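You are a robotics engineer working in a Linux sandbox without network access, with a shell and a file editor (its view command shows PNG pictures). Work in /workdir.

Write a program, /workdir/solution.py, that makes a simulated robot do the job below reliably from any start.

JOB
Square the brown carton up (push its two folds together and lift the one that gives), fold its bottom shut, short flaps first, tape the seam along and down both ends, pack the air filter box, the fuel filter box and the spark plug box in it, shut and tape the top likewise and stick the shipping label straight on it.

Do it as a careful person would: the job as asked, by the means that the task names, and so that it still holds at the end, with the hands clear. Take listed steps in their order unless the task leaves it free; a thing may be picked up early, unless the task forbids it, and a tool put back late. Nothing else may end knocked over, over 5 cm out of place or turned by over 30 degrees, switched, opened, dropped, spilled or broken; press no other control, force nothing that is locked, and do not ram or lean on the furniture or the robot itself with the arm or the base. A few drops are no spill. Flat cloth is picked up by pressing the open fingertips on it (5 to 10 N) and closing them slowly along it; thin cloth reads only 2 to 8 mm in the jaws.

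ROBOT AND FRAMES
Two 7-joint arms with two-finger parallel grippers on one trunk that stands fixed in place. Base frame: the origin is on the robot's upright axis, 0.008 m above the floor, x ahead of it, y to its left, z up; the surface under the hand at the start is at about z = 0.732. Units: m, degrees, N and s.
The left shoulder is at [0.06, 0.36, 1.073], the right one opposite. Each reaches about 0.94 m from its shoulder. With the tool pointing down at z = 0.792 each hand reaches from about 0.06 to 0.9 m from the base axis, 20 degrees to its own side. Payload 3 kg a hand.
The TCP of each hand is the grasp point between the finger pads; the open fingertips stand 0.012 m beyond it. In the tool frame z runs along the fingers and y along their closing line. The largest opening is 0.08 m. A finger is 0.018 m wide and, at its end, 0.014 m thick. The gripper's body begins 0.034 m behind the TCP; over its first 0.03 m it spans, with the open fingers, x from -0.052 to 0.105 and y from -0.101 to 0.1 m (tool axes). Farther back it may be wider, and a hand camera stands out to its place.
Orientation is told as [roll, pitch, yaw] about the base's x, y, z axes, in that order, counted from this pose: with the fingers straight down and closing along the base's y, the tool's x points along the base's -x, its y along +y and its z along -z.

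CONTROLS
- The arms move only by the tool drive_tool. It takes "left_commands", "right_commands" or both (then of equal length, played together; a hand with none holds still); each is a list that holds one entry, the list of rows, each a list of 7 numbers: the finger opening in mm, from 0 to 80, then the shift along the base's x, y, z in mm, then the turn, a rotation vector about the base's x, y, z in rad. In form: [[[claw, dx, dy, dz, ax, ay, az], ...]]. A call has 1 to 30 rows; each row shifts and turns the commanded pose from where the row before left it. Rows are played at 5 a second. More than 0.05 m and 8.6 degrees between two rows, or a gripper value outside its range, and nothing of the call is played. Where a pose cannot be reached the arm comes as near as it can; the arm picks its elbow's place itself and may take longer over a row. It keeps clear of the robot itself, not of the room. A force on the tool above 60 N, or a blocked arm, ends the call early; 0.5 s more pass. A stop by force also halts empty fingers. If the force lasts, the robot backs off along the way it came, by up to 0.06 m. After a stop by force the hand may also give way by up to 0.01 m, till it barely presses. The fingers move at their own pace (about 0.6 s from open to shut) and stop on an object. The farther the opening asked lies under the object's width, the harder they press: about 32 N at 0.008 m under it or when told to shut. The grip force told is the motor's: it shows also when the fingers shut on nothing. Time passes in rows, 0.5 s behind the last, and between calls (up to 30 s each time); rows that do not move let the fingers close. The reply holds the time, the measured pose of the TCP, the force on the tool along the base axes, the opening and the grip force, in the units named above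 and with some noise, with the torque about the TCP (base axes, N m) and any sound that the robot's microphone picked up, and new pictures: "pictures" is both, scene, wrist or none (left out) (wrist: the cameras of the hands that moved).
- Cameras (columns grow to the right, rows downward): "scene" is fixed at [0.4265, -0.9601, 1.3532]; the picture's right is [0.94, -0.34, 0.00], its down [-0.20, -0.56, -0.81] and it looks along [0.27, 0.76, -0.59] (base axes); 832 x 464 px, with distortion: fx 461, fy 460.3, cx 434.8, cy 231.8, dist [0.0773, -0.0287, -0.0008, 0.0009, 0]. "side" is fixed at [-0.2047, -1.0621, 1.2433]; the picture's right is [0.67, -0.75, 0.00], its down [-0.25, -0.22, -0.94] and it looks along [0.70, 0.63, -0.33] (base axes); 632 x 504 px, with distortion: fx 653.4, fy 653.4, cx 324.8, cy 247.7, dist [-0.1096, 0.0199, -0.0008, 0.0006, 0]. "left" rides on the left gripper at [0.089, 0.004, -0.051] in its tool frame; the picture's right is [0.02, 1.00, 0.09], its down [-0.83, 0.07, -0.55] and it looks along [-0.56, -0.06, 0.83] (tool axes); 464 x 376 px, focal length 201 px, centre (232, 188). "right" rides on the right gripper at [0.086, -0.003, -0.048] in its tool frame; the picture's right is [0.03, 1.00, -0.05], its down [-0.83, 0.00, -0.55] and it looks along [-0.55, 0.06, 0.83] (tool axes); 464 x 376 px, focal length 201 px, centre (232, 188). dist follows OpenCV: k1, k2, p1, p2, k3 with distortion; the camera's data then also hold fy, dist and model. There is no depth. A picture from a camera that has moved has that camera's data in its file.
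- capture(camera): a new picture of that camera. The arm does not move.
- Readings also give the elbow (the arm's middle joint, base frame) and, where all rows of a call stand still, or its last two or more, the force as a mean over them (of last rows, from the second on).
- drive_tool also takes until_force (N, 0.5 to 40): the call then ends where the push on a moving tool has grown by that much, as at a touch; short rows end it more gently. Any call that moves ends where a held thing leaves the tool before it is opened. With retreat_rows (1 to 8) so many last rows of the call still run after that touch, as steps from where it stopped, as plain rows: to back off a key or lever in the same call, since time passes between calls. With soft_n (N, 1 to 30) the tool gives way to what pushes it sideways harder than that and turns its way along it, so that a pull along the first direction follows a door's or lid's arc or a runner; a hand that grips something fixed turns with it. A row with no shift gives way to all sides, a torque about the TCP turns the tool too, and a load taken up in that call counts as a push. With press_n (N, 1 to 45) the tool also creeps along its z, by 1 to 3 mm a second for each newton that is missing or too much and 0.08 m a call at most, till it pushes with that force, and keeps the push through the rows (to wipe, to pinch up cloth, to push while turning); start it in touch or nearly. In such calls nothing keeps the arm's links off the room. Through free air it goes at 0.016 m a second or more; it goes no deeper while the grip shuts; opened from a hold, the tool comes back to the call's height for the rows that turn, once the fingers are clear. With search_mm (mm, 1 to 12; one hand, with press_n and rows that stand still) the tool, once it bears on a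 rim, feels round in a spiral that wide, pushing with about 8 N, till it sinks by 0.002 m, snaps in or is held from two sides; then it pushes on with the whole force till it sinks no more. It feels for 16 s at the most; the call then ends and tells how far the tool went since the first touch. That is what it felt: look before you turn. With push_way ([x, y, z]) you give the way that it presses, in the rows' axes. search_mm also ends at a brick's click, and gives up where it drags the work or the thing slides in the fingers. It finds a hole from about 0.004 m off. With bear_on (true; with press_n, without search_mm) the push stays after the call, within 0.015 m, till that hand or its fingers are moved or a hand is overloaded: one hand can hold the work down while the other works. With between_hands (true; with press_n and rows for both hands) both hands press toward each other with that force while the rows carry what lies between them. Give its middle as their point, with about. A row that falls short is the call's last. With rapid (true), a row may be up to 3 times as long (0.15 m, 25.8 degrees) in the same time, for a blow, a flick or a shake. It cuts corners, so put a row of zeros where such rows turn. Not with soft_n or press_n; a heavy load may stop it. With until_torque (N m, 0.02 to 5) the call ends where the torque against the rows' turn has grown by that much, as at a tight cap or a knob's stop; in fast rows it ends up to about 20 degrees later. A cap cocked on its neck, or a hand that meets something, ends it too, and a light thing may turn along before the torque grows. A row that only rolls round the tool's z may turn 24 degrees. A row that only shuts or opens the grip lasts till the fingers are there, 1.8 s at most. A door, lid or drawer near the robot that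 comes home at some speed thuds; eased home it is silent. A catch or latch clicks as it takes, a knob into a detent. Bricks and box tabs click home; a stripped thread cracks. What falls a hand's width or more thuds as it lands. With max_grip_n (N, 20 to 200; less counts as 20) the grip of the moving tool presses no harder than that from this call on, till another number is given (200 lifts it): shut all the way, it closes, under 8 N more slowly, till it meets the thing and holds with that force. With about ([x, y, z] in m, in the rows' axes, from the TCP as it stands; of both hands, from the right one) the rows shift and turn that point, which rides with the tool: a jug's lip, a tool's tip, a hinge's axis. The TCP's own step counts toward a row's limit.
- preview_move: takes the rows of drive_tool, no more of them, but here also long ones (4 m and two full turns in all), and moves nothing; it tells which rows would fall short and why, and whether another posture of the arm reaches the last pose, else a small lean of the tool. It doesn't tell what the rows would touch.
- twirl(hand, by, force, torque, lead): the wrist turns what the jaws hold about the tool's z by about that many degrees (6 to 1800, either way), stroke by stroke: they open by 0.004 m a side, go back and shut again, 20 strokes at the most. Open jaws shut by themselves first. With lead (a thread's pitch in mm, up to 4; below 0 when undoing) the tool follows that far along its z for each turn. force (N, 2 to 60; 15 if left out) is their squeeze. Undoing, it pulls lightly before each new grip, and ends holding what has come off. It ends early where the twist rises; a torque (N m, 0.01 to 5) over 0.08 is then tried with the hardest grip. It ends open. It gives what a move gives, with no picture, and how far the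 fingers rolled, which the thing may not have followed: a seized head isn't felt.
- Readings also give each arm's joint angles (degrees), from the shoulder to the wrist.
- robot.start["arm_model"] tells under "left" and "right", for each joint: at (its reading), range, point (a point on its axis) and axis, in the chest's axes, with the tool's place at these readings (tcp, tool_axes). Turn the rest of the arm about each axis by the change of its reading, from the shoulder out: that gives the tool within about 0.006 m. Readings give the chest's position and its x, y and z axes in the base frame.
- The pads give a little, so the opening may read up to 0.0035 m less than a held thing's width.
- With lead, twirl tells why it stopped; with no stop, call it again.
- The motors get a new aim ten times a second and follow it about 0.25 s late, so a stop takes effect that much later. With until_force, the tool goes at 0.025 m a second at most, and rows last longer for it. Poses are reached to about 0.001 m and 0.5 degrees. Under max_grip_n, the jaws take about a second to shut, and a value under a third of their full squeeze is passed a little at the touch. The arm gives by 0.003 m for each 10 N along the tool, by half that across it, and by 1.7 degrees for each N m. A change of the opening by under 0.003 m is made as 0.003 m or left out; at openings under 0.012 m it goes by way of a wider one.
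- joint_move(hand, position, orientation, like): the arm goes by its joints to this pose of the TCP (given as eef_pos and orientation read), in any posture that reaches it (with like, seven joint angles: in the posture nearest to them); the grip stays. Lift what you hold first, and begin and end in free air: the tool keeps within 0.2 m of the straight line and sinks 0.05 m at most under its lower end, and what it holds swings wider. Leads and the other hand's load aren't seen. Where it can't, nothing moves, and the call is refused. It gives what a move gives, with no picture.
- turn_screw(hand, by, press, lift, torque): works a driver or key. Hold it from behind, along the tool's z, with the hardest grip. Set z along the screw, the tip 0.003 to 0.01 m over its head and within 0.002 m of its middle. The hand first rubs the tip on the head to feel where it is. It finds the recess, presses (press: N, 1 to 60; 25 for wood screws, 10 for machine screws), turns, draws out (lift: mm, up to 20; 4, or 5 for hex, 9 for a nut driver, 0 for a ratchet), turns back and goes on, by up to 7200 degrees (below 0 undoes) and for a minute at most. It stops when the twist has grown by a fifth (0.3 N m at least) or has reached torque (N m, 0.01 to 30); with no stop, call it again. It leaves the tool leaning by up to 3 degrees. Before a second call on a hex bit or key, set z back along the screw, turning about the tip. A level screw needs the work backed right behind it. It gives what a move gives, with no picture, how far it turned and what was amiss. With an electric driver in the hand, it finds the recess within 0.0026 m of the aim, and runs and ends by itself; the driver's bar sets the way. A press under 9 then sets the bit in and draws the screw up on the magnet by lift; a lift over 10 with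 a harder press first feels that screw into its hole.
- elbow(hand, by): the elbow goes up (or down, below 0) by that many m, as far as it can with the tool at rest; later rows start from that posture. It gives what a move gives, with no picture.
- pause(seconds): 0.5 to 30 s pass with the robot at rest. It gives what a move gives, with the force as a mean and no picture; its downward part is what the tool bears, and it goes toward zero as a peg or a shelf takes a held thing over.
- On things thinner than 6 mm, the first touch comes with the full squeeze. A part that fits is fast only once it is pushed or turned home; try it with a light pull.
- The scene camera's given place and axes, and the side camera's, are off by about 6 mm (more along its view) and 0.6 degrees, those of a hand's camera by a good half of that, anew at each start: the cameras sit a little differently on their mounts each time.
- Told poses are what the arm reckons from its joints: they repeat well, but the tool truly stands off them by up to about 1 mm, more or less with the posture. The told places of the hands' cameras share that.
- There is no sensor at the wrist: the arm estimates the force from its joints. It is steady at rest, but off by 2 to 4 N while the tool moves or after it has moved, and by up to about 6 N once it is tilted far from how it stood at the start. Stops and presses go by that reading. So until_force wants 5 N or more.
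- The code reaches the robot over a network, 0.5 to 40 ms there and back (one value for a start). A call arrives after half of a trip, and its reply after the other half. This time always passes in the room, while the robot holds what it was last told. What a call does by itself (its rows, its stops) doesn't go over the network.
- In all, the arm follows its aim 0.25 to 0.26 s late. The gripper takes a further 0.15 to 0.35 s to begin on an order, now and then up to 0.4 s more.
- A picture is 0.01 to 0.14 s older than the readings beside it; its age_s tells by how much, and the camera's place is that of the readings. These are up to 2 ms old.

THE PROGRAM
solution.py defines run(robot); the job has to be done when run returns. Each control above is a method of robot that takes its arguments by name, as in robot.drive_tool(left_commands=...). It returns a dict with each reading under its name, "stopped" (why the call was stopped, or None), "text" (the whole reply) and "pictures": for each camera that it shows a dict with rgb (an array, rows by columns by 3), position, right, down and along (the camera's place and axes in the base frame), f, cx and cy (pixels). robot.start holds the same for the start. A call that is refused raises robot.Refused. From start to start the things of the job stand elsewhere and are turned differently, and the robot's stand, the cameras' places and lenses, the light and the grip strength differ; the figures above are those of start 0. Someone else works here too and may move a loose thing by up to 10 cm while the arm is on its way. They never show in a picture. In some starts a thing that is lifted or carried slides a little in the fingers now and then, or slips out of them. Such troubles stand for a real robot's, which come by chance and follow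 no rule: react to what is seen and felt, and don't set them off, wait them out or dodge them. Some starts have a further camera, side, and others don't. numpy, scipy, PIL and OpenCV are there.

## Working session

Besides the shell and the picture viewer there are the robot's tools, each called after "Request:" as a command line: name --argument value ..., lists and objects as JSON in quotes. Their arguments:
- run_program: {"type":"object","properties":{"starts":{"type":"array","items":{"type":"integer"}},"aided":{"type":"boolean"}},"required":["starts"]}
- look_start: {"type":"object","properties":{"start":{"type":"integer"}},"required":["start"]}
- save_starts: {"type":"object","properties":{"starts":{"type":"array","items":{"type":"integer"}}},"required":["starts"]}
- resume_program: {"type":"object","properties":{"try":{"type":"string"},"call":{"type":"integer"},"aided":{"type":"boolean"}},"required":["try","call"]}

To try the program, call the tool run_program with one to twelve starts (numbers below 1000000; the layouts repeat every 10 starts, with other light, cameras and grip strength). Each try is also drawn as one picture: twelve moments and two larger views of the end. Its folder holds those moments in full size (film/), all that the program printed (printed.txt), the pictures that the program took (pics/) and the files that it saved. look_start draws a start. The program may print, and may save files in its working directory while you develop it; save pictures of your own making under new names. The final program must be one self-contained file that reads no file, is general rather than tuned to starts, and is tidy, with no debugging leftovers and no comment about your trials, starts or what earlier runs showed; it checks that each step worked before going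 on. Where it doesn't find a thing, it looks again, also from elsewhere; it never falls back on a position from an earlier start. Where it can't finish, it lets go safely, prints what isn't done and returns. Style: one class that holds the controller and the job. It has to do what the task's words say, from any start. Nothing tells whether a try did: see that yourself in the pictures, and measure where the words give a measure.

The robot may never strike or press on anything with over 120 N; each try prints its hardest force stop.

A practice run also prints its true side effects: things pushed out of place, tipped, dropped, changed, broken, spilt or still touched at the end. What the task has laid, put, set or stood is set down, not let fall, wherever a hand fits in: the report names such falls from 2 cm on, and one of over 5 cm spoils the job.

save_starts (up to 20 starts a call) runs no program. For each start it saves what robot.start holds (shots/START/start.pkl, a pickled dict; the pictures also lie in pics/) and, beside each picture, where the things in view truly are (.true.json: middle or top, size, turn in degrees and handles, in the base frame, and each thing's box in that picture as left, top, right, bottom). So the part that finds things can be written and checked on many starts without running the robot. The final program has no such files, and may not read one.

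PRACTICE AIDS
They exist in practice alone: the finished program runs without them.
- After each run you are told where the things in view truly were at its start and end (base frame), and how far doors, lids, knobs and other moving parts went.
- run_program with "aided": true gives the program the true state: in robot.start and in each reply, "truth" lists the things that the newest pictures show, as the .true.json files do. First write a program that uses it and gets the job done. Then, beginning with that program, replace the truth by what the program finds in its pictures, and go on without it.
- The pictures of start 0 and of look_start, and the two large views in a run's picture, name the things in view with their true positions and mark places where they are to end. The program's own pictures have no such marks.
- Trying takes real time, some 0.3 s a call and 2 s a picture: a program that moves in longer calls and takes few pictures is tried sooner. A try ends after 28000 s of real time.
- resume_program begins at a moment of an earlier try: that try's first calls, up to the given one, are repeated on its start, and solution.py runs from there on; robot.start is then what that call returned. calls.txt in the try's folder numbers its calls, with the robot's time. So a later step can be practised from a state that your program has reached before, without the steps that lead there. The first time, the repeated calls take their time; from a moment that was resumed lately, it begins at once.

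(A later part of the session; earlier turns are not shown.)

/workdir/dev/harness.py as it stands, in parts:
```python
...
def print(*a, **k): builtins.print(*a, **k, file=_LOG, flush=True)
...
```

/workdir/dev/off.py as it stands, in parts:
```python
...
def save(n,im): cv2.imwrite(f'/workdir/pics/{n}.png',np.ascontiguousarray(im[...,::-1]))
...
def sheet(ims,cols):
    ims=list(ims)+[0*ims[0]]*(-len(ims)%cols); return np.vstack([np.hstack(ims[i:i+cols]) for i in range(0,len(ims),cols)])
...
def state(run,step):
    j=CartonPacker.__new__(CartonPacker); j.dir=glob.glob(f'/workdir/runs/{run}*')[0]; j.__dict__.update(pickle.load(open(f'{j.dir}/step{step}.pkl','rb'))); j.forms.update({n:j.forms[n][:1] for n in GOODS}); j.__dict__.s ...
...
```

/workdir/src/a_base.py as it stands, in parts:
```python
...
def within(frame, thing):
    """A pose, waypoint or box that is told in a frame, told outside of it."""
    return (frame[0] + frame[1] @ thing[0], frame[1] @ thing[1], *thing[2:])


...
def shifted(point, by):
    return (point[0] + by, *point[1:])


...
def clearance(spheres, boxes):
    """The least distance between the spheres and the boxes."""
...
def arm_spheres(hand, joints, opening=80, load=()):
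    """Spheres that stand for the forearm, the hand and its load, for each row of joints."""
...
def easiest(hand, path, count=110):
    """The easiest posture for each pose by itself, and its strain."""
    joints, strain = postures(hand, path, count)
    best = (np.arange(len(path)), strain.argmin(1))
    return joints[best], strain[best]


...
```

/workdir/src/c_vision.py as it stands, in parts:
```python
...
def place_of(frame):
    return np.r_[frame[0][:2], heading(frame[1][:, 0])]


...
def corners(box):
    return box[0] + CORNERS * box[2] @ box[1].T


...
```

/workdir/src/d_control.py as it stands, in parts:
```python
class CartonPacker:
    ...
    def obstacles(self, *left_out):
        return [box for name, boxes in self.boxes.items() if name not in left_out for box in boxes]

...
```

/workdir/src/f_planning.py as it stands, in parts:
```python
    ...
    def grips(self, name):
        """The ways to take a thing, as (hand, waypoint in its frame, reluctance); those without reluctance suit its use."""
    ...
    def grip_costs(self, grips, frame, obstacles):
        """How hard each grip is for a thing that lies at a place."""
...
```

```bash
cd /workdir && ls -t dev | head -20 && cat dev/off.py && cat dev/harness.py && cat dev/ed.py && ls runs | tail -24 && cat sm.sh lg2.sh
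```

```text
off.py
harness.py
x3.py
x2.py
live.py
inhand.pkl
ih.py
x1.py
hs.py
g5.py
g3.py
g4.py
g2.py
g1.py
p7.py
p8.py
p6.py
p1.py
p5.py
rl.py
import glob,pickle,json,sys,time,types
exec(''.join(open(f).read() for f in sorted(glob.glob('/workdir/src/*.py'))))
np.set_printoptions(precision=3,suppress=True,linewidth=170)
def save(n,im): cv2.imwrite(f'/workdir/pics/{n}.png',np.ascontiguousarray(im[...,::-1]))
def packer(s=0): return CartonPacker(types.SimpleNamespace(start=pickle.load(open(f'/workdir/shots/{s}/start.pkl','rb'))))
def draw(view,boxes,colour,im=None,k=2):
    im=cv2.resize(view['rgb'],None,fx=k,fy=k,interpolation=cv2.INTER_CUBIC) if im is None else im
    for b in boxes:
        for a,c in EDGES:
            P=b[0]+np.array([a,c])*b[2]@b[1].T
            if ((P-view['camera'][0])@view['camera'][1][:,2]).min()>0.01:
                p=((project(view,P)+0.5)*k-0.5).round().astype(int); cv2.line(im,p[0].tolist(),p[1].tolist(),(255,0,255),1)
    if colour:
        for p in outline_matches(view,boxes,colour,3)[2]: cv2.circle(im,((p+0.5)*k-0.5).round().astype(int).tolist(),1,(0,255,0),-1)
    return im
def sheet(ims,cols):
    ims=list(ims)+[0*ims[0]]*(-len(ims)%cols); return np.vstack([np.hstack(ims[i:i+cols]) for i in range(0,len(ims),cols)])
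T=pickle.load(open('/workdir/dev/truth.pkl','rb'))
def old_views(s):
    j=packer(s); V=[]
    for h in HANDS:
        p0=j.robot.start['pictures'][h]; j.mount[h]=within(inverse(j.pose(h)),(p0['position'],aim(p0['along'],p0['right'])))
        p=pickle.load(open(f'/workdir/runs/003_start{s}/{h[0]}.pkl','rb')); told=(p['position'],aim(p['along'],p['right']))
        V.append(j.developed(dict(p,hand=h,told=told,tool=within(told,inverse(j.mount[h])),gap=0.08,other=np.radians([-60,-20,0,90,0,90,0]))))
    j.table=T[s]['brown carton']['foot_top_z'][0]
    return j,V
def true_pose(th,n):
    t=th.get({'carton':'brown carton','gun':'red tape gun','label':'shipping label','board':'leaflet'}.get(n,n))
    return t and [*(t['handles'][0] if n=='gun' else t['centre'])[:2],t['yaw']+90*(n in('label','board'))]
def state(run,step):
    j=CartonPacker.__new__(CartonPacker); j.dir=glob.glob(f'/workdir/runs/{run}*')[0]; j.__dict__.update(pickle.load(open(f'{j.dir}/step{step}.pkl','rb'))); j.forms.update({n:j.forms[n][:1] for n in GOODS}); j.__dict__.setdefault('clinging',set()); return j
def vw(j,n): return j.developed(pickle.load(open(f'{j.dir}/v{n}.pkl','rb')))
def replies(run):
    f=open(glob.glob(f'/workdir/runs/{run}*')[0]+'/replies.pkl','rb'); R={}
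    while True:
        try: n,c,r=pickle.load(f); R[n]=r
        except EOFError: return R


# ================= development harness
import pickle, os, time, builtins, traceback
np.set_printoptions(precision=4, suppress=True, linewidth=170)
_LOG = open('log.txt', 'w')
def print(*a, **k): builtins.print(*a, **k, file=_LOG, flush=True)
TRUE_NAMES = {'gun': 'red tape gun', 'label': 'shipping label', 'feeder': 'shipping label', 'board': 'leaflet'}
def true_carton(T):
    t = {k[13:]: v for k, v in T.items() if k.startswith('brown')}
    th = [t[k]['now'] if k != 'back wall' else 180 - t[k]['now'] for k in ('left wall', 'right wall', 'back wall') if k in t]
    th = th[0] if th else 90.
    s, h, e = 0.075 * cos(th), 0.075 * sin(th), 0.0017
    mid = dict(front=np.array([-s, 0, -h - e]), back=np.array([s, 0, h + e]), right=np.array([0.11 + e, 0, 0]), left=np.array([-0.11 - e, 0, 0]))
    A, B = [], []
    for k, v in t.items():
        w = k.split()
        if k == '': A.append(mid['front']); B.append(v['centre'])
        elif w[-1] == 'wall': A += [mid[w[0]], mid[w[0]] - 0.05 * Y]; B += [v['centre'], np.array(v['centre']) + 0.05 * np.array(v['axis'])]
        elif w[-1] == 'flap': A.append(mid[w[0]] + Y * (1 if w[1] == 'top' else -1) * (0.0505 if w[0] in ('front', 'back') else 0.047)); B.append(v['pivot'])
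    if len(A) < 4: return None
    A, B = np.array(A), np.array(B)
    R = Rotation.align_vectors(B - B.mean(0), A - A.mean(0))[0].as_matrix(); C = B.mean(0) - R @ A.mean(0)
    return C, R, th, {k: v for k, v in t.items() if 'flap' in k}, C + R @ mid['front']
class Dev(CartonPacker):
    n = 0; truth = {}; verbose = False; stale = True
    def call(self, control, **a):
        self.n += 1
        try: r = super().call(control, **a)
        except RuntimeError as e: self.n -= 1; print(f'   [{self.n}] {str(e)[:170]}'); raise
        if control == 'capture':
            self.truth = {**({} if self.stale else self.truth), **{t['name']: t for t in r.get('truth') or ()}}; self.stale = False
            return r
        ex = [l[:150] for l in r['text'].split('\n') if not l.startswith(('t:', 'left_', 'right_', 'chest', 'stops so far', 'stopped', 'heard: rip', 'right joints allow', 'left joints allow', 'hardest press'))]
        f = max(np.linalg.norm(self.force(h)) for h in HANDS)
        if ex or f > 35 or r['stopped'] and 'until_force' not in a: print(f'   [{self.n}] {control} F{f:.0f}', (r['stopped'] or '')[:110], ex)
        if self.verbose: self.tell()
        return r
    def tell(self, tag=''):
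        F = self.frames['carton']
        print(f'   [{self.n}]', tag, *[f"{h[0].upper()} {(within(inverse(F), self.pose(h))[0] * 1000).round(1)} F{(self.force(h) @ F[1]).round(1)} g{self.gap(h) * 1000:.0f}" for h in HANDS])
    def picture(self, hand):
        v = super().picture(hand); v['n'] = self.n
        pickle.dump({k: x for k, x in v.items() if k not in ('smooth', 'tones', 'free')}, open(f'v{self.n}.pkl', 'wb'))
        return v
    def peek(self, tag='', cam='scene'):
        self.stale = True; p = self.call('capture', camera=cam)['pictures'][cam]; pickle.dump(p, open(f'p{self.n}.pkl', 'wb'))
        print(f'   [{self.n}] peek', tag, self.versus('carton')); self.stale = True
    def versus(self, name):
        if name not in self.frames: return ''
        F = self.frames[name]
        if name == 'carton':
            t = true_carton(self.truth)
            if not t: return ''
            C, R, th, flaps, front = t; out = f'true th {th:.1f} at {((C if self.middle else front) - F[0]) @ F[1] * 1000 // 0.1 / 10} yaw {wrap(heading(R[:, 0]) - place_of(F)[2], 0, 180):.1f}'
            if self.middle:
                up = [v for v in flaps.values() if v['pivot'][2] > C[2]]
                out += f' tilt {np.degrees(np.arccos(min(abs(R[2, 1]), 1))):.1f} flaps ' + str([next((round(v['now']) for v in up if (np.array(v['pivot']) - C) @ F[1] @ d > 0.05), None) for d in (-Y, X, Y, -X)])
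            return out
        t = self.truth.get(TRUE_NAMES.get(name, name))
        if not t: return ''
        p = np.array(t['handles'][0] if name == 'gun' else t['centre'])
        return f"true at {(p - F[0]) @ F[1] * 1000 // 0.1 / 10} yaw {wrap(t['yaw'] + 90 * (name in ('label', 'feeder', 'board')) - place_of(F)[2], 0, 180):.1f}" + (f" scale {max(t['size']) / GOODS[name][0]:.3f} tilt {t.get('tilt')}" if name in GOODS else '')
    def locate(self, name, views, *a, **k):
        FITS.clear(); ok = super().locate(name, views, *a, **k); self.stale = True
        print(f"  [{self.n}] {name[:6]} v{[v['n'] for v in views]} {FITS}", *((np.round(place_of(self.frames[name]), 3), np.round(self.forms[name], 2 if name in GOODS else 1), self.versus(name)) if ok else ['NOT FOUND']))
        return ok
    def run(self, first=0, last=99):
        for i, (name, *step) in list(enumerate(self.steps()))[first:last + 1]:
            pickle.dump({k: v for k, v in self.__dict__.items() if k != 'robot'}, open(f'step{i}.pkl', 'wb'))
            print(f"STEP {i} {name} (call {self.n}, t {self.reading['t']:.0f}, cpu {time.process_time():.0f})")
            try: self.attempt(*step, **({'tries': TRIES} if TRIES else {}))
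            except Exception: print(*traceback.format_exc().splitlines()[-1 if 'RuntimeError' in traceback.format_exc()[-300:] else -9:], sep='\n'); return
        pickle.dump({k: v for k, v in self.__dict__.items() if k != 'robot'}, open(f'step{i + 1}.pkl', 'wb'))
        print(f"END (call {self.n}, t {self.reading['t']:.0f}, cpu {time.process_time():.0f})")
FITS = []; _fit = fit_outline
def fit_outline(*a, **k):
    r = _fit(*a, **k); FITS.append(round(float(r[1]), 2)); return r
class Tape:
    """Records the replies; with AT, first plays those of the earlier run up to that call."""
    def __init__(self, robot):
        self.robot, self.start, self.Refused, self.out, self.old = robot, robot.start, robot.Refused, open('replies.pkl', 'wb'), []
    def load(self, n):
        f = open(f'/workdir/runs/{RESUME}/replies.pkl', 'rb')
        while True:
            try: e = pickle.load(f)
            except EOFError: break
            if n < e[0] <= AT: self.old.append(e)
    def __getattr__(self, control):
        def call(**a):
            if self.old:
                _, c, r = self.old.pop(0); assert c == control, (self.job.n, c, control)
            else:
                try: r = getattr(self.robot, control)(**a)
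                except self.Refused as e: r = str(e)
            pickle.dump((self.job.n, control, r), self.out); self.out.flush()
            if isinstance(r, str): raise self.Refused(r)
            return r
        return call
def run(robot):
    robot = Tape(robot)
    if RESUME:
        j = Dev.__new__(Dev); j.__dict__.update(pickle.load(open(f'/workdir/runs/{RESUME}/step{FIRST}.pkl', 'rb'))); j.robot = robot; j.verbose = False; j.patch()
    else: j = Dev(robot)
    robot.job = j
    if AT: robot.load(j.n)
    j.run(FIRST, LAST)
_cg = Dev.check_gun_grip
def check_grip(self, views, hand='right'):
    FITS.clear(); a = self.held[hand][1]
    try: _cg(self, views)
    finally: b = self.held[hand][1]; print(f"  [{self.n}] grip v{[v['n'] for v in views]} {FITS}", ((b[0] - a[0]) * 1000).round(1), np.degrees(rotvec(b[1] @ a[1].T))[1].round(1))
Dev.check_gun_grip = check_grip
def goods(self):
    self.stale = True; self.call('capture', camera='scene'); self.call('capture', camera='left'); self.call('capture', camera='right'); F = self.frames['carton']
    print('   goods', self.versus('carton'), *[f"\n     {n[:3]} {((np.array(t['centre']) - F[0]) @ F[1] * 1000).round()} yaw {wrap(t['yaw'] - place_of(F)[2], 0, 90):.0f} tilt {t.get('tilt')}" for n in GOODS for t in [self.truth.get(n)] if t])
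Dev.goods = goods
def patch(self):
    self.__dict__.setdefault('stances', dict.fromkeys(self.forms, 0)); self.__dict__.setdefault('flaws', [])
    if 'feeder' not in self.forms:
        for d in (self.frames, self.boxes): d['feeder'] = d.pop('label')
        self.forms['feeder'] = []; self.stances['feeder'] = 0
Dev.patch = patch
def confirm_carton(self):
    V = [self.picture(hand) for hand in HANDS]; share, _, values = self.fit('carton', V, place_of(self.frames['carton']))
    print(f"  [{self.n}] confirm {share:.2f} {apart(self.resting('carton', values[:3]), self.frames['carton']) * 1000:.0f}")
    if share < 0.3 or apart(self.resting('carton', values[:3]), self.frames['carton']) > 0.015:
        self.find('carton')
        raise RuntimeError('the carton is not where it was')
Dev.confirm_carton = confirm_carton
def let_go(self, hand, opening):
    n = self.held[hand][0]
    if n in GOODS: print(f"  [{self.n}] release {n[:3]} {GOODS[n][1] * self.forms[n][0] * 1000:.1f} gap {self.gap(hand) * 1000:.1f} F {self.reading[hand + '_grasp_force']:.1f}")
    CartonPacker.let_go(self, hand, opening)
Dev.let_go = let_go
def patch(self):
    self.__dict__.setdefault('clinging', set())
Dev.patch = patch
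def drag(self, name, goal, *a):
    print(f"  [{self.n}] drag {name[:3]} to", np.round(place_of(goal), 3)); return CartonPacker.drag(self, name, goal, *a)
Dev.drag = drag
import glob
def sub(a,b,n=1):
    fs=[f for f in sorted(glob.glob('/workdir/src/*.py')) if a in open(f).read()]
    assert len(fs)==1,(fs,a); s=open(fs[0]).read(); assert n==0 or s.count(a)==1,(s.count(a),a); open(fs[0],'w').write(s.replace(a,b))
def redef(name,text):
    """replace a function or method by new text ('' deletes it)"""
    import re
    for f in sorted(glob.glob('/workdir/src/*.py')):
        L=open(f).read().split('\n')
        for i,l in enumerate(L):
            m=re.match(r'( *)def '+name+r'\(',l)
            if m and len(m[1])<=4:
                k=i+1
                while k<len(L) and (not L[k].strip() or len(L[k])-len(L[k].lstrip())>len(m[1])): k+=1
                if text:
                    while not L[k-1].strip(): k-=1
                open(f,'w').write('\n'.join(L[:i]+(text.strip('\n').split('\n') if text else [])+L[k:])); return
    raise KeyError(name)
100_start34
100_start35
100_start37
100_start38
100_start39
101_start34
102_start35
103_start35
104_start35
105_start35
106_start35
107_start38
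108_start38
109_start100
109_start101
109_start102
109_start103
109_start104
109_start105
109_start106
109_start107
109_start108
109_start109
110_start107
#!/bin/sh
# short summary of runs: troubles only
cd /workdir; N=${1:-$(ls runs | tail -1 | cut -c1-3)}
for R in runs/${N}*; do echo "== $R $(tail -n 2 $R/printed.txt | cut -c1-200)"; awk '/^STEP/{s=$2; next} /^  \[[0-9]+\] / && !/NOT FOUND/ {next} /heard: snap.\]/{next} /F[0-9]+ +\[.hardest press[^,]*, trunk[^,]*\]/{next} /joint_move was refused/{next} {gsub(/  +/," "); gsub(/out of reach, approached as far as the arm can/,"OOR"); print s":"substr($0,1,170)}' $R/log.txt | head -${2:-14}; done
#!/bin/sh
# lg2.sh RUN a b : log lines of steps a..b
awk "/^STEP $2 /,/^STEP $(($3+1)) /" /workdir/runs/$1*/log.txt | grep -v "F[0-9]* *\[.hardest" | sed 's/the force on the tool changed by as much as was asked; the commanded pose now l*i*/TOUCH/; s/out of reach, approached as far as the arm can/OOR/' | tr -s ' ' | cut -c1-${W:-140}
```

```bash
cd /workdir && ./lg2.sh 109_start107 1 2 | head -70; ./sm.sh 109 6 | head -70
```

```text
STEP 1 making room (call 34, t 67, cpu 14)
 [38] fuel f v[36, 38] [0.99] [ 0.64 0.331 -71.939] [1.05] 
 [40] fuel f v[40] [1.0] [ 0.641 0.332 -71.87 ] [1.06] 
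 [54] release fue 44.7 gap 44.6 F 3.7
 [57] fuel f v[57] [1.0] [ 0.709 0.36 -72.086] [1.06] 
 [62] air fi v[60, 62] [1.0] [ 0.59 0.195 -115.613] [1.06] 
 [64] air fi v[64] [1.0] [ 0.591 0.195 -115.506] [1.07] 
 [78] release air 58.6 gap 58.6 F 3.8
 [81] air fi v[81] [1.0] [ 0.564 0.336 -115.623] [1.07] 
 [86] gun v[84, 86] [0.94] [ 0.893 -0.533 76.773] [] 
 [88] gun v[88] [1.0] [ 0.892 -0.531 77.342] [] 
 [96] gun v[96] [1.0] [ 0.892 -0.531 77.295] [] 
 [106] gun v[106] [0.99] [ 0.805 -0.527 46.777] [] 
 [110] spark v[108, 110] [0.92] [ 0.894 0.14 -48.3 ] [1.06] 
 [110] drag spa to [ 0.883 0.101 -48.3 ]
 [113] spark v[113] [1.0] [ 0.894 0.141 -47.687] [1.08] 
 [122] spark v[122] [0.0, 1.0, 0.52] [ 0.895 0.14 -47.73 ] [1.08] 
 [122] drag spa to [ 0.884 0.102 -47.73 ]
 [124] spark v[124] [1.0] [ 0.895 0.14 -47.607] [1.08] 
 [133] spark v[133] [0.0, 1.0, 0.76] [ 0.895 0.138 -47.734] [1.07] 
 [133] drag spa to [ 0.885 0.1 -47.734]
 [135] spark v[135] [1.0] [ 0.895 0.139 -47.681] [1.08] 
 [144] spark v[144] [0.0, 1.0, 0.52] [ 0.895 0.137 -47.719] [1.08] 
 [144] drag spa to [ 0.885 0.098 -47.719]
 [146] spark v[146] [1.0] [ 0.895 0.136 -47.139] [1.08] 
 [155] spark v[155] [0.0, 1.0, 0.52] [ 0.895 0.137 -47.072] [1.08] 
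 [155] drag spa to [ 0.885 0.098 -47.072]
 [157] spark v[157] [1.0] [ 0.895 0.137 -47.365] [1.08] 
 [166] spark v[166] [0.0, 1.0, 0.52] [ 0.895 0.137 -46.95 ] [1.08] 
 [166] drag spa to [ 0.885 0.098 -46.95 ]
 [168] spark v[168] [1.0] [ 0.895 0.136 -47.386] [1.08] 
 [177] spark v[177] [0.0, 1.0, 0.52] [ 0.895 0.137 -47.52 ] [1.08] 
STEP 2 drawing the carton near (call 177, t 282, cpu 29)
 [177] drag car to [ 0.687 -0.037 -83.5 ]
 [179] carton v[179] [0.86] [ 0.725 -0.034 -81.842] [3.2] 
 [187] carton v[187] [0.85] [ 0.686 -0.037 -83.072] [3.] 
STEP 3 checking the cameras (call 187, t 298, cpu 29)
== runs/109_start100 
13: [459] drive_tool F3 stopped in row 18 (left hand): the force on the tool changed by as much as was asked; the commanded pose now l ['the left wrist leant on something, u
13:pack: the air filter box met something on its way in
13: [492] drive_tool F1 stopped in row 18 (left hand): the force on the tool changed by as much as was asked; the commanded pose now l ['the left wrist leant on something, u
17: [602] drive_tool F16 ['heard: snap', 'hardest press of base, trunk or arm so far: 56 N']
22:END (call 686, t 1423, cpu 45)
== runs/109_start101 
12: [374] drive_tool F2 stopped in row 5 (right hand): the held thing left the tool; the commanded pose is now the measured one ['heard: thud']
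12:pack: it slipped out of the fingers
13: [426] drive_tool F1 stopped in row 18 (left hand): the force on the tool changed by as much as was asked; the commanded pose now l ['the left wrist leant on something, u
17: [534] drive_tool F19 ['heard: snap', 'hardest press of base, trunk or arm so far: 49 N']
18: [558] drive_tool F2 stopped in row 10 (left hand): the force on the tool changed by as much as was asked; the commanded pose now l ['hardest press of base, trunk or arm 
18: [560] drive_tool F3 stopped in row 21 (left hand): the force on the tool passed its limit at 84 N (the readings are from after the ['hardest press of base, trunk or arm 
== runs/109_start102 
1: [91] drive_tool F3 stopped in row 12 (left hand): the held thing left the tool; the commanded pose is now the measured one []
1:clear_away: it slipped out of the fingers
1: [110] drive_tool F3 stopped in row 8 (left hand): the held thing left the tool; the commanded pose is now the measured one []
1:clear_away: it slipped out of the fingers
1:clear_away: the fingers met something over the gun
1: [152] drive_tool F4 ['right hand OOR: row 1 (row 1: the arm is stretched; short by 0.01 m and 0.0 degrees)']
== runs/109_start103 
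13: [405] drive_tool F5 ['the left wrist leant on something, up to 33 N', 'hardest press of base, trunk or arm so far: 33 N']
13: [406] drive_tool F3 ['the left wrist leant on something, up to 35 N', 'hardest press of base, trunk or arm so far: 35 N']
13: [407] drive_tool F3 ['the left wrist leant on something, up to 32 N', 'hardest press of base, trunk or arm so far: 35 N']
17: [510] drive_tool F16 ['heard: snap', 'hardest press of base, trunk or arm so far: 35 N']
22:END (call 571, t 1246, cpu 33)
== runs/109_start104 
9: [244] drive_tool F22 ['right hand OOR: row 24 (row 24: joint 6 at its end (1 is at the shoulder); short by 0.004 m and 1.0 degrees']
13: [365] drive_tool F5 ['the left wrist leant on something, up to 28 N']
13: [366] drive_tool F2 ['the left wrist leant on something, up to 33 N', 'hardest press of base, trunk or arm so far: 33 N']
13: [367] drive_tool F3 ['the left wrist leant on something, up to 22 N', 'hardest press of base, trunk or arm so far: 33 N']
17: [461] drive_tool F19 ['right hand OOR: row 20 (row 20: joint 2, 6 at its end (1 is at the shoulder); short by 0.005 m and 1.0 degr', 'hardest press of base, trunk or arm
17:tape_seam: the right hand fell short of its aim
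== runs/109_start105 
1:clear_away: the fingers met something over the gun
1:clear_away: the fingers met something over the gun
1:clear_away: the fingers met something over the gun
1:clear_away: the fingers met something over the gun
1:make_room: the fingers met something over the gun
1:clear_away: the fingers met something over the gun
== runs/109_start106 
13: [382] drive_tool F2 stopped in row 18 (left hand): the force on the tool changed by as much as was asked; the commanded pose now l ['the left wrist leant on something, u
13:pack: the air filter box met something on its way in
13: [383] drive_tool F2 ['the left wrist leant on something, up to 6 N', 'hardest press of base, trunk or arm so far: 68 N']
13: [415] drive_tool F1 stopped in row 18 (left hand): the force on the tool changed by as much as was asked; the commanded pose now l ['the left wrist leant on something, u
13:pack: the air filter box met something on its way in
13: [416] drive_tool F2 ['the left wrist leant on something, up to 8 N', 'hardest press of base, trunk or arm so far: 68 N']
== runs/109_start107 
9: [355] drive_tool F20 ['heard: snap, rip, snap']
12:pack: the spark plug box cannot be got at
12: [548] spark v[548] [0.0, 0.0, 0.0] NOT FOUND
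12: [565] spark v[565] [0.0, 0.0, 0.0] NOT FOUND
12: [582] spark v[582] [0.0, 0.0, 0.0] NOT FOUND
12: [599] spark v[599] [0.0, 0.0, 0.0] NOT FOUND
== runs/109_start108 
13: [409] drive_tool F8 ['the left wrist leant on something, up to 29 N']
13: [410] drive_tool F2 ['the left wrist leant on something, up to 29 N']
13: [411] drive_tool F3 ['the left wrist leant on something, up to 8 N']
22:END (call 591, t 1279, cpu 33)
== runs/109_start109 
0: [8] spark v[2, 4, 6, 8] [0.0, 0.0] NOT FOUND
1: [115] fuel f v[115] [0.0, 0.0, 0.0] NOT FOUND
12: [429] drive_tool F2 stopped in row 13 (left hand): the held thing left the tool; the commanded pose is now the measured one []
12:pack: it slipped out of the fingers
13: [539] drive_tool F2 ['the left wrist leant on something, up to 8 N']
13: [540] drive_tool F3 ['the left wrist leant on something, up to 13 N']
```

```bash
cd /workdir && cat src/e_seeing.py
```

```text
    # ------------------------------------------------------------ seeing

    def picture(self, hand):
        picture = self.call('capture', camera=hand)['pictures'][hand]
        return self.developed(dict(picture, hand=hand, told=camera_pose(picture), tool=self.pose(hand),
                                   gap=self.gap(hand), other=self.joints(OTHER[hand])))

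    def developed(self, view):
        """The view with what is known of its camera's place and colours applied."""
        hand = view['hand']
        gain, offset = self.balance.get(hand, (1, 0))
        view = dict(view, camera=corrected(view['told'], self.camera_error[hand]), smooth=view['rgb'].astype(np.float32),
                    tones=(tones(view['rgb']) * gain + offset).astype(np.float32))
        return dict(view, free=unhidden(view, arm_spheres(OTHER[hand], view['other'][None])[0]))

    def view_from(self, hand, eye, target, body=None):
        """A view of a target from as near to a place as the arm gets, with the hand on the given side of its camera."""
        home = unit((SHOULDER[hand] - eye) * LEVEL)
        if body is None:
            body = home if unit(target - eye)[2] < -0.9 else (target - eye) * LEVEL
        poses = []
        for place in eye + np.arange(0, 0.4, 0.02)[:, None] * home:
            camera = aim(target - place, np.cross(body, target - place)) @ turn(X, -11)
            poses.append(opened(within((place, camera), inverse(self.mount[hand])), 80))
        joints, strain = easiest(hand, poses)
        tight = np.array([max(0.02 - clearance(spheres, self.obstacles()), 0) for spheres in arm_spheres(hand, joints)])
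        self.travel(hand, [poses[np.argmin(strain + (tight / 0.01) ** 2 + 0.15 * np.arange(len(poses)))]])
        return self.picture(hand)

    def balance_colours(self, views):
        """Scales each camera's tones so that the table and the card read the same in both."""
        places = GRID[(np.abs(GRID[..., 0] - 0.77) < 0.17) & (np.abs(GRID[..., 1] + 0.27) < 0.55)][::5] + self.table * Z
        for hand in HANDS:
            values = np.vstack([sample(tones(view['rgb']), pixels)[sample(view['free'], pixels) > 0.99]
                                for view in views if view['hand'] == hand for pixels in [project(view, places)]])
            table = np.median(values[values[:, 0] < np.percentile(values[:, 0], 45)], axis=0)
            warm = values[values[:, 0] > table[0] + 0.5]
            card = np.median(warm[warm[:, 0] >= np.percentile(warm[:, 0], 25)], axis=0) if len(warm) > 50 else table + 0.95 * X
            gain = np.array([0.95 / (card[0] - table[0])] * 2 + [1])
            middle = np.r_[(table + card)[:2] / 2, table[2]]
            self.balance[hand] = gain, [0.14, 0.06, 0] - gain * middle
        return [self.developed(view) for view in views]

    def find_table_edges(self, views):
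        """The front, left and right edges, each as (inward normal, offset)."""
        chart = footprints(views, 'table', [self.table])
        chart[footprints(views, 'card', [self.table]) > 0] = 0

        def edge(yaw, cells):
            normal = turn(Z, yaw) @ X
            depth = np.round(GRID[cells] @ normal / CELL).astype(int)
            behind = np.cumsum(np.bincount(depth - depth.min(), chart[cells])[::-1])[::-1]
            return behind.max(), yaw, normal, (depth.min() + behind.argmax()) * CELL

        middle = (GRID[..., 0] < 0.85) & (np.abs(GRID[..., 1] + 0.25) < 0.45)
        _, yaw, normal, offset = max((edge(yaw, middle) for yaw in np.arange(-30, 30.1, 0.5)), key=lambda e: e[0])
        strip = np.abs(GRID @ normal - offset - 0.17) < 0.15
        self.table_edges = [(normal, offset), edge(yaw - 90, strip & (GRID[..., 1] > -0.2))[2:],
                            edge(yaw + 90, strip & (GRID[..., 1] < -0.2))[2:]]

    def inset(self, points):
        """How far inside the table's edges the points lie."""
        return np.min([points @ normal - offset for normal, offset in self.table_edges], axis=0)

    def model(self, name, form):
        """The colour of a thing, the parts of it that have that colour, and the room that it takes.

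        The form of a box is its scale, that of the carton the angle of its walls and its upper flaps.
        A thing's stance is 0 while it lies flat; that of a box is 1 on its edge and 2 on its end.
        """
        if name == 'feeder':
            return 'white', [WAITING_LABEL], [WAITING_LABEL, FEEDER_BODY]
        if name == 'label':
            return 'white', [LABEL_SHEET], [HANGING_LABEL]
        if name == 'board':
            return 'pale', [BOARD_FACE], [BOARD_FACE]
        if name == 'gun' and self.stances[name]:
            pose = gun_lying(*GUN_STANCES[self.stances[name]])
            return 'any', *[[within(pose, part) for part in parts] for parts in ([GUN_HANDLE, *GUN_TAPE, *GUN_PLATE], GUN_BODY)]
        if name == 'gun':
            return 'red', GUN_RED_PARTS, GUN_BODY
        if name in GOODS:
            box = block((GOODS[name] * form[0])[[[0, 1, 2], [0, 2, 1], [1, 2, 0]][self.stances[name]]])
            return name, [box], [box]
        panels = standing_carton(self.middle, form[0], form[1:]) if self.middle else lying_carton(form[0])
        return 'card', panels, panels

    def note(self, name, frame, form=None):
        """Keeps a thing's place in mind; what lies in the carton goes along with it."""
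        if name == 'carton' and self.middle == LID:
            for inside in [other for other in GOODS if self.in_carton(self.frames[other][0])]:
                self.note(inside, within(frame, within(inverse(self.frames[name]), self.frames[inside])))
        self.frames[name] = frame
        self.forms[name] = np.array(self.forms[name] if form is None else form, float)
        self.boxes[name] = [within(frame, box) for box in self.model(name, self.forms[name])[2]]

    def search(self, name, views):
        """The rough x, y and yaw of a thing anywhere on the table, and how clearly it shows."""
        on_table = (self.inset(GRID) > -0.02) & (GRID @ self.table_edges[0][0] - self.table_edges[0][1] < 0.7)
        colour, parts, _ = self.model(name, self.forms[name])

        def chart(colour, *heights):
            return footprints(views, colour, self.table + np.array(heights))

        if name == 'feeder':
            white, dark = chart('white', FEEDER[2]), chart('dark', FEEDER[2])
            rim = [block((0.1, 0.016, 0), LABEL_OVERHANG, y) for y in (-0.05, 0.05)]
            return best_place(lambda yaw: on_table * (mean_under(white, stencil(parts, yaw))
                                                      + mean_under(dark, stencil(rim, yaw))) / 2, np.arange(-90, 90, 6))
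        if name == 'board':
            pale, table = chart('pale', 0), chart('table', 0)
            foot, before = ([block((0.02, 0.42, 0), x)] for x in (0.01, -0.01))
            beside = [block((0.02, 0.03, 0), 0.01, y) for y in (-0.23, 0.23)]
            return best_place(lambda yaw: on_table * (2 * mean_under(pale, stencil(foot, yaw)) + sum(
                mean_under(table, stencil(zone, yaw)) for zone in (before, beside))) / 4, np.arange(-45, 46, 2))
        if name == 'gun' and self.stances[name]:
            red, tape = chart('red', parts[0][0][2] + 0.008), chart('tape', 0.056)
            handle, bare_roll = [block((0.12, 0.026, 0))], [block((0.06, 0.025, 0), 0.13, 2.1 * parts[1][0][1])]
            return best_place(lambda yaw: on_table * np.minimum(stands_out(red, handle, yaw), mean_under(tape, stencil(bare_roll, yaw))),
                              np.arange(-180, 180, 5))
        if name == 'gun':
            shows, yaws = chart(colour, 0.048), np.arange(-180, 180, 5)
        else:
            points = np.vstack([corners(box) for box in parts])
            if name == 'carton' and self.middle:
                points = points[points[:, 2] < self.middle + LID]
                points[:, :2] = np.clip(points[:, :2], [-END_WALL, -SIDE_WALL], [END_WALL, SIDE_WALL])
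            shows, yaws = chart(colour, 0.003, points[:, 2].max()), np.arange(-180, 0, 4 if name == 'carton' else 7.5)
            parts = [block(np.ptp(points, axis=0), *(points.min(0) + points.max(0))[:2] / 2)]
        return best_place(lambda yaw: on_table * stands_out(shows, parts, yaw), yaws)

    def in_carton(self, place):
        return self.middle == LID and (np.abs((place[:2] - self.frames['carton'][0][:2]) @ self.frames['carton'][1][:2, :2]) < [END_WALL, SIDE_WALL]).all()

    def resting(self, name, place):
        """The frame of a thing that lies at an x, y and yaw: on the table, on the lid, in the carton or on a box in it."""
        level = self.table
        if name == 'label' and self.in_carton(place):
            level += 2 * LID
        elif name in GOODS and self.in_carton(place):
            under = [box for other in list(GOODS)[:list(GOODS).index(name)] for box in self.boxes[other]
                     if clearance(np.r_[place[:2], box[0][2], 0], [box]) < 0]
            level = max([level + 2 * CARD] + [middle[2] + half[2] for middle, _, half in under])
        return level_frame(*place, level)

    def shape(self, name, values):
        frame = self.resting(name, values[:3])
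        return [within(frame, box) for box in self.model(name, values[3:3 + len(self.forms[name])])[1]]

    def fit(self, name, views, place):
        """The share of a thing's outline that the views show near a place, its stance, and the place and form that fit."""
        form = self.forms[name]
        freedom = [5, 20, 20, 20, 20] if name not in GOODS else [0.002] if name in self.homes else [0.05]
        spread = [0.02, 0.02, 10, *freedom[:len(form)]]
        values, share = fit_outline(views, lambda values: self.shape(name, values), self.model(name, form)[0], [*place, *form], spread)
        if name in GOODS:
            share *= abs(values[3] - 1) < 0.18
        if name == 'gun':
            roll = np.vstack([corners((middle, axes, 0.7 * half)) for middle, axes, half in self.shape(name, values)[1:9]])
            seen, alike = np.sum([[sample(image, project(view, roll)).sum() for image in (view['free'], view['free'] * likeness(view, 'any'))]
                                  for view in views], axis=0)
            share *= 1.25 * (seen > 0) if self.stances[name] else alike > 0.8 * seen
        return share, self.stances[name], values

    def locate(self, name, views):
        """Fits a thing to the views: as it lay last, or else as it shows best. Returns whether it was found."""
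        last, stance = self.frames.get(name), self.stances[name]
        if name in GOODS:
            screens = [box for other in ('carton', 'feeder', *GOODS) if other != name for box in self.boxes.get(other, ())]
            views = [dict(view, screens=screens) for view in views]
        fits = [self.fit(name, views, place_of(last)) if last else (0, stance, None)]
        for self.stances[name] in STANCES.get(name, [0]) if fits[0][0] < 0.8 else ():
            place, score = self.search(name, views)
            if last and name in ('carton', 'label', *GOODS):
                place[2] = wrap(place[2], place_of(last)[2], 180)
            if score > 0.2:
                fits.append(self.fit(name, views, place))
        share, found, values = max(fits, key=lambda fit: fit[0] + 0.05 * (fit is fits[0]) + 0.05 * (fit[1] == stance))
        self.stances[name] = found if share > 0.5 else stance
        if share > 0.5:
            self.note(name, self.resting(name, values[:3]), values[3:])
        return share > 0.5

    def has_moved(self, name, view):
        """Whether a thing between the open fingers shows better some way along its length than where it was."""
        colour, parts, _ = self.model(name, self.forms[name])
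        pixels = np.argwhere(view['free'])[::11, ::-1]
        votes = sample(cv2.morphologyEx(likeness(view, colour), cv2.MORPH_CLOSE, np.ones((9, 9), np.uint8)), pixels) - 0.5
        return abs(max(np.arange(-0.1, 0.101, 0.004), key=lambda x: votes @ covered(
            view, pixels, [within(self.frames[name], shifted(part, x * X)) for part in parts]))) > 0.01

    def check_gun_grip(self, views):
        """Sees how the gun truly lies between the fingers, where it can slide and swing."""
        grip = self.held['right'][1]

        def slipped(values):
            return grip[0] + [values[0], 0, values[1]], turn(Y, values[2]) @ grip[1], grip[2]

        def shape(values):
            return [within(within(self.pose('right'), inverse(slipped(values))), part) for part in GUN_TAPE]

        values, share = max((fit_outline(views, shape, 'tape', [0, 0, swing], [0.015, 0.002, 10], (24, 14, 7, 4, 3)) for swing in (0, -15, 15)),
                            key=lambda fit: fit[1] - abs(fit[0][2]) / 100)
        if share < 0.3:
            raise RuntimeError('the gun does not show in the hand')
        self.held['right'] = 'gun', slipped(values)
        if apart(slipped(values), gun_grip()) > 0.015:
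            raise RuntimeError('the gun has slid in the fingers')

    def overview(self, shift=0.0, ahead=0.2):
        """Views of the whole table from above."""
        eyes = [(hand, np.array([0.7 - abs(shift), y + shift, 1.16]))
                for hand, y in (('right', -0.66), ('left', 0.0), ('left', 0.3), ('right', -0.33))]
        return [self.view_from(hand, eye, eye + ahead * X - Z) for hand, eye in eyes]

    def flanking_views(self, name):
        """A view of a thing's last place from either side."""
        middle = np.mean([box[0] for box in self.boxes[name]], axis=0)
        return [self.view_from(hand, middle + [-0.12, 0.22 * SIDE[hand], 0.25], middle) for hand in HANDS]

    def further_views(self, name):
        """Sets of views for a search: round a thing's last place, into the open carton, and over the whole table."""
        if name in self.frames:
            yield self.flanking_views(name)
        if name in GOODS and self.middle == LID:
            yield [self.view_carton(hand, (-0.02, 0.04 * SIDE[hand], 0.2), -0.1 * Z) for hand in HANDS]
        yield self.overview(0.04, 0.45)
        yield self.overview(-0.1)

    def find(self, name, views=None):
        if not (views and self.locate(name, views) or any(self.locate(name, more) for more in self.further_views(name))):
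            raise RuntimeError(f'the {name} is not to be found')

    def find_all(self, views):
        self.find_table_edges(views)
        for name in THINGS:
            self.find(name, views)

    def confirm_carton(self):
        """Checks from where the hands stand that the carton has not been moved while they were on their way."""
        share, _, values = self.fit('carton', [self.picture(hand) for hand in HANDS], place_of(self.frames['carton']))
        if share < 0.3 or apart(self.resting('carton', values[:3]), self.frames['carton']) > 0.015:
            self.find('carton')
            raise RuntimeError('the carton is not where it was')

    def calibrate_cameras(self):
        """Finds how the cameras truly sit on the hands, from views of the flat carton."""
        frame, views = self.frames['carton'], []
        for hand in HANDS:
            end = frame[0] + frame[1] @ X * (WIDTH / 2 - 0.1 * SIDE[hand])
            for eye, body in (((-0.03, 0, 0.34), (-1, 0.3, 0)), ((-0.08, 0.04, 0.2), (1, 0, 0)), ((-0.02, 0.15, 0.15), (0, -1, 0))):
                mirror = np.array([1, SIDE[hand], 1])
                views.append(self.view_from(hand, end + eye * mirror, end, body * mirror))

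        def camera(view, values):
            return corrected(view['told'], values[4:].reshape(2, 6)[HANDS.index(view['hand'])])

        self.find('carton', views[3:4])
        values, share = fit_outline(views, lambda values: self.shape('carton', values), 'card',
                                       [*place_of(self.frames['carton']), FLAT_ANGLE, *np.zeros(12)],
                                       [0.02, 0.02, 5, 0.5] + ([0.005] * 3 + [0.007] * 3) * 2, (28, 16, 9, 5, 3, 3), camera)
        if share < 0.6:
            raise RuntimeError('the views of the carton do not agree')
        self.camera_error = dict(zip(HANDS, values[4:].reshape(2, 6)))
        self.note('carton', level_frame(*values[:3], self.table), values[3:4])
```

```bash
cd /workdir && cat > dev/plan.py <<'EOF'
exec(open('/workdir/dev/off.py').read())
def plan_view(j,extra=(),spheres=None,k=700):
    im=np.full((int(0.9*k),int(1.8*k),3),255,np.uint8)
    def px(p): return [int((0.8-p[1])*k),int((1.25-p[0])*k)]
    for n,o in j.table_edges:
        t=np.cross(Z,n); cv2.line(im,px(n*o-2*t),px(n*o+2*t),(150,150,150),1)
    cols={'carton':(160,110,50),'gun':(220,0,0),'feeder':(0,0,0),'board':(120,120,200),'spark plug box':(220,180,0),'air filter box':(0,160,0),'fuel filter box':(0,0,220)}
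    for name,boxes in list(j.boxes.items())+[('x',extra)]:
        for b in boxes:
            h=cv2.convexHull(np.array([px(c) for c in corners(b)])); cv2.polylines(im,[h],True,cols.get(name,(255,0,255)),1)
    if spheres is not None:
        for s in spheres: cv2.circle(im,px(s),int(s[3]*k),(0,180,180),1)
    return im
EOF
cat > /tmp/a.py <<'EOF'
exec(open('/workdir/dev/plan.py').read())
ims=[]
for run,name in (('109_start107','spark plug box'),('109_start109','fuel filter box')):
    j=state(run,1)
    print(run,j.table,{n:np.round(place_of(f),3) for n,f in j.frames.items()})
    for (h,g,r),c in zip(j.grips(name),j.grip_costs(j.grips(name),j.frames[name],j.obstacles(name))):
        p=within(j.frames[name],g); q,s=easiest(h,[p,shifted(p,0.05*Z)],60)
        if h=='left': print(h,p[1][:,2].round(2),r,round(c,2),s, {n:round(clearance(arm_spheres(h,q[:1],g[2])+np.outer(np.linspace(0,0.1,4),[0,0,1,0])[:,None],b),3) for n,b in j.boxes.items() if n!=name} if np.isfinite(s[0]) else '')
    ims.append(plan_view(j))
save('o',sheet(ims,1))
EOF
python3 /tmp/a.py
```

```text
109_start107 0.738 {'carton': array([  0.724,  -0.032, -81.866]), 'gun': array([ 0.892, -0.533, 76.598]), 'feeder': array([0.848, 0.283, 9.767]), 'board': array([ 1.027, -0.051,  9.889]), 'spark plug box': array([  0.893,   0.141, -47.705]), 'air filter box': array([   0.588,    0.196, -116.346]), 'fuel filter box': array([  0.638,   0.332, -71.476])}
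left [ 0.31 -0.34 -0.89] 0.0 inf [inf inf] 
left [ 0.  0. -1.] 0.135 inf [inf inf] 
left [ 0.48 -0.52 -0.71] 0.09 13.45 [0.029 0.013] {'carton': np.float64(0.039), 'gun': np.float64(0.404), 'feeder': np.float64(-0.017), 'board': np.float64(0.067), 'air filter box': np.float64(0.032), 'fuel filter box': np.float64(0.037)}
left [-0.31  0.34 -0.89] 0.0 inf [inf inf] 
left [ 0.  0. -1.] 0.135 inf [inf inf] 
left [-0.48  0.52 -0.71] 0.09 inf [inf inf] 
109_start109 0.7394 {'carton': array([  0.72 ,  -0.075, -84.13 ]), 'gun': array([ 0.707, -0.514, 21.655]), 'feeder': array([0.843, 0.24 , 1.675]), 'board': array([ 1.   , -0.243, -1.828]), 'spark plug box': array([  0.594,   0.177, -81.574]), 'air filter box': array([   0.788,    0.089, -167.368]), 'fuel filter box': array([  0.903,   0.119, -57.572])}
left [ 0.24 -0.38 -0.89] 0.0 inf [inf inf] 
left [ 0.  0. -1.] 0.135 inf [inf inf] 
left [ 0.38 -0.6  -0.71] 0.09 18.29 [2.087 0.167] {'carton': np.float64(0.061), 'gun': np.float64(0.465), 'feeder': np.float64(-0.022), 'board': np.float64(0.179), 'spark plug box': np.float64(0.111), 'air filter box': np.float64(0.002)}
left [-0.24  0.38 -0.89] 0.0 inf [inf inf] 
left [ 0.  0. -1.] 0.135 inf [inf inf] 
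left [-0.38  0.6  -0.71] 0.09 inf [inf inf] 
```

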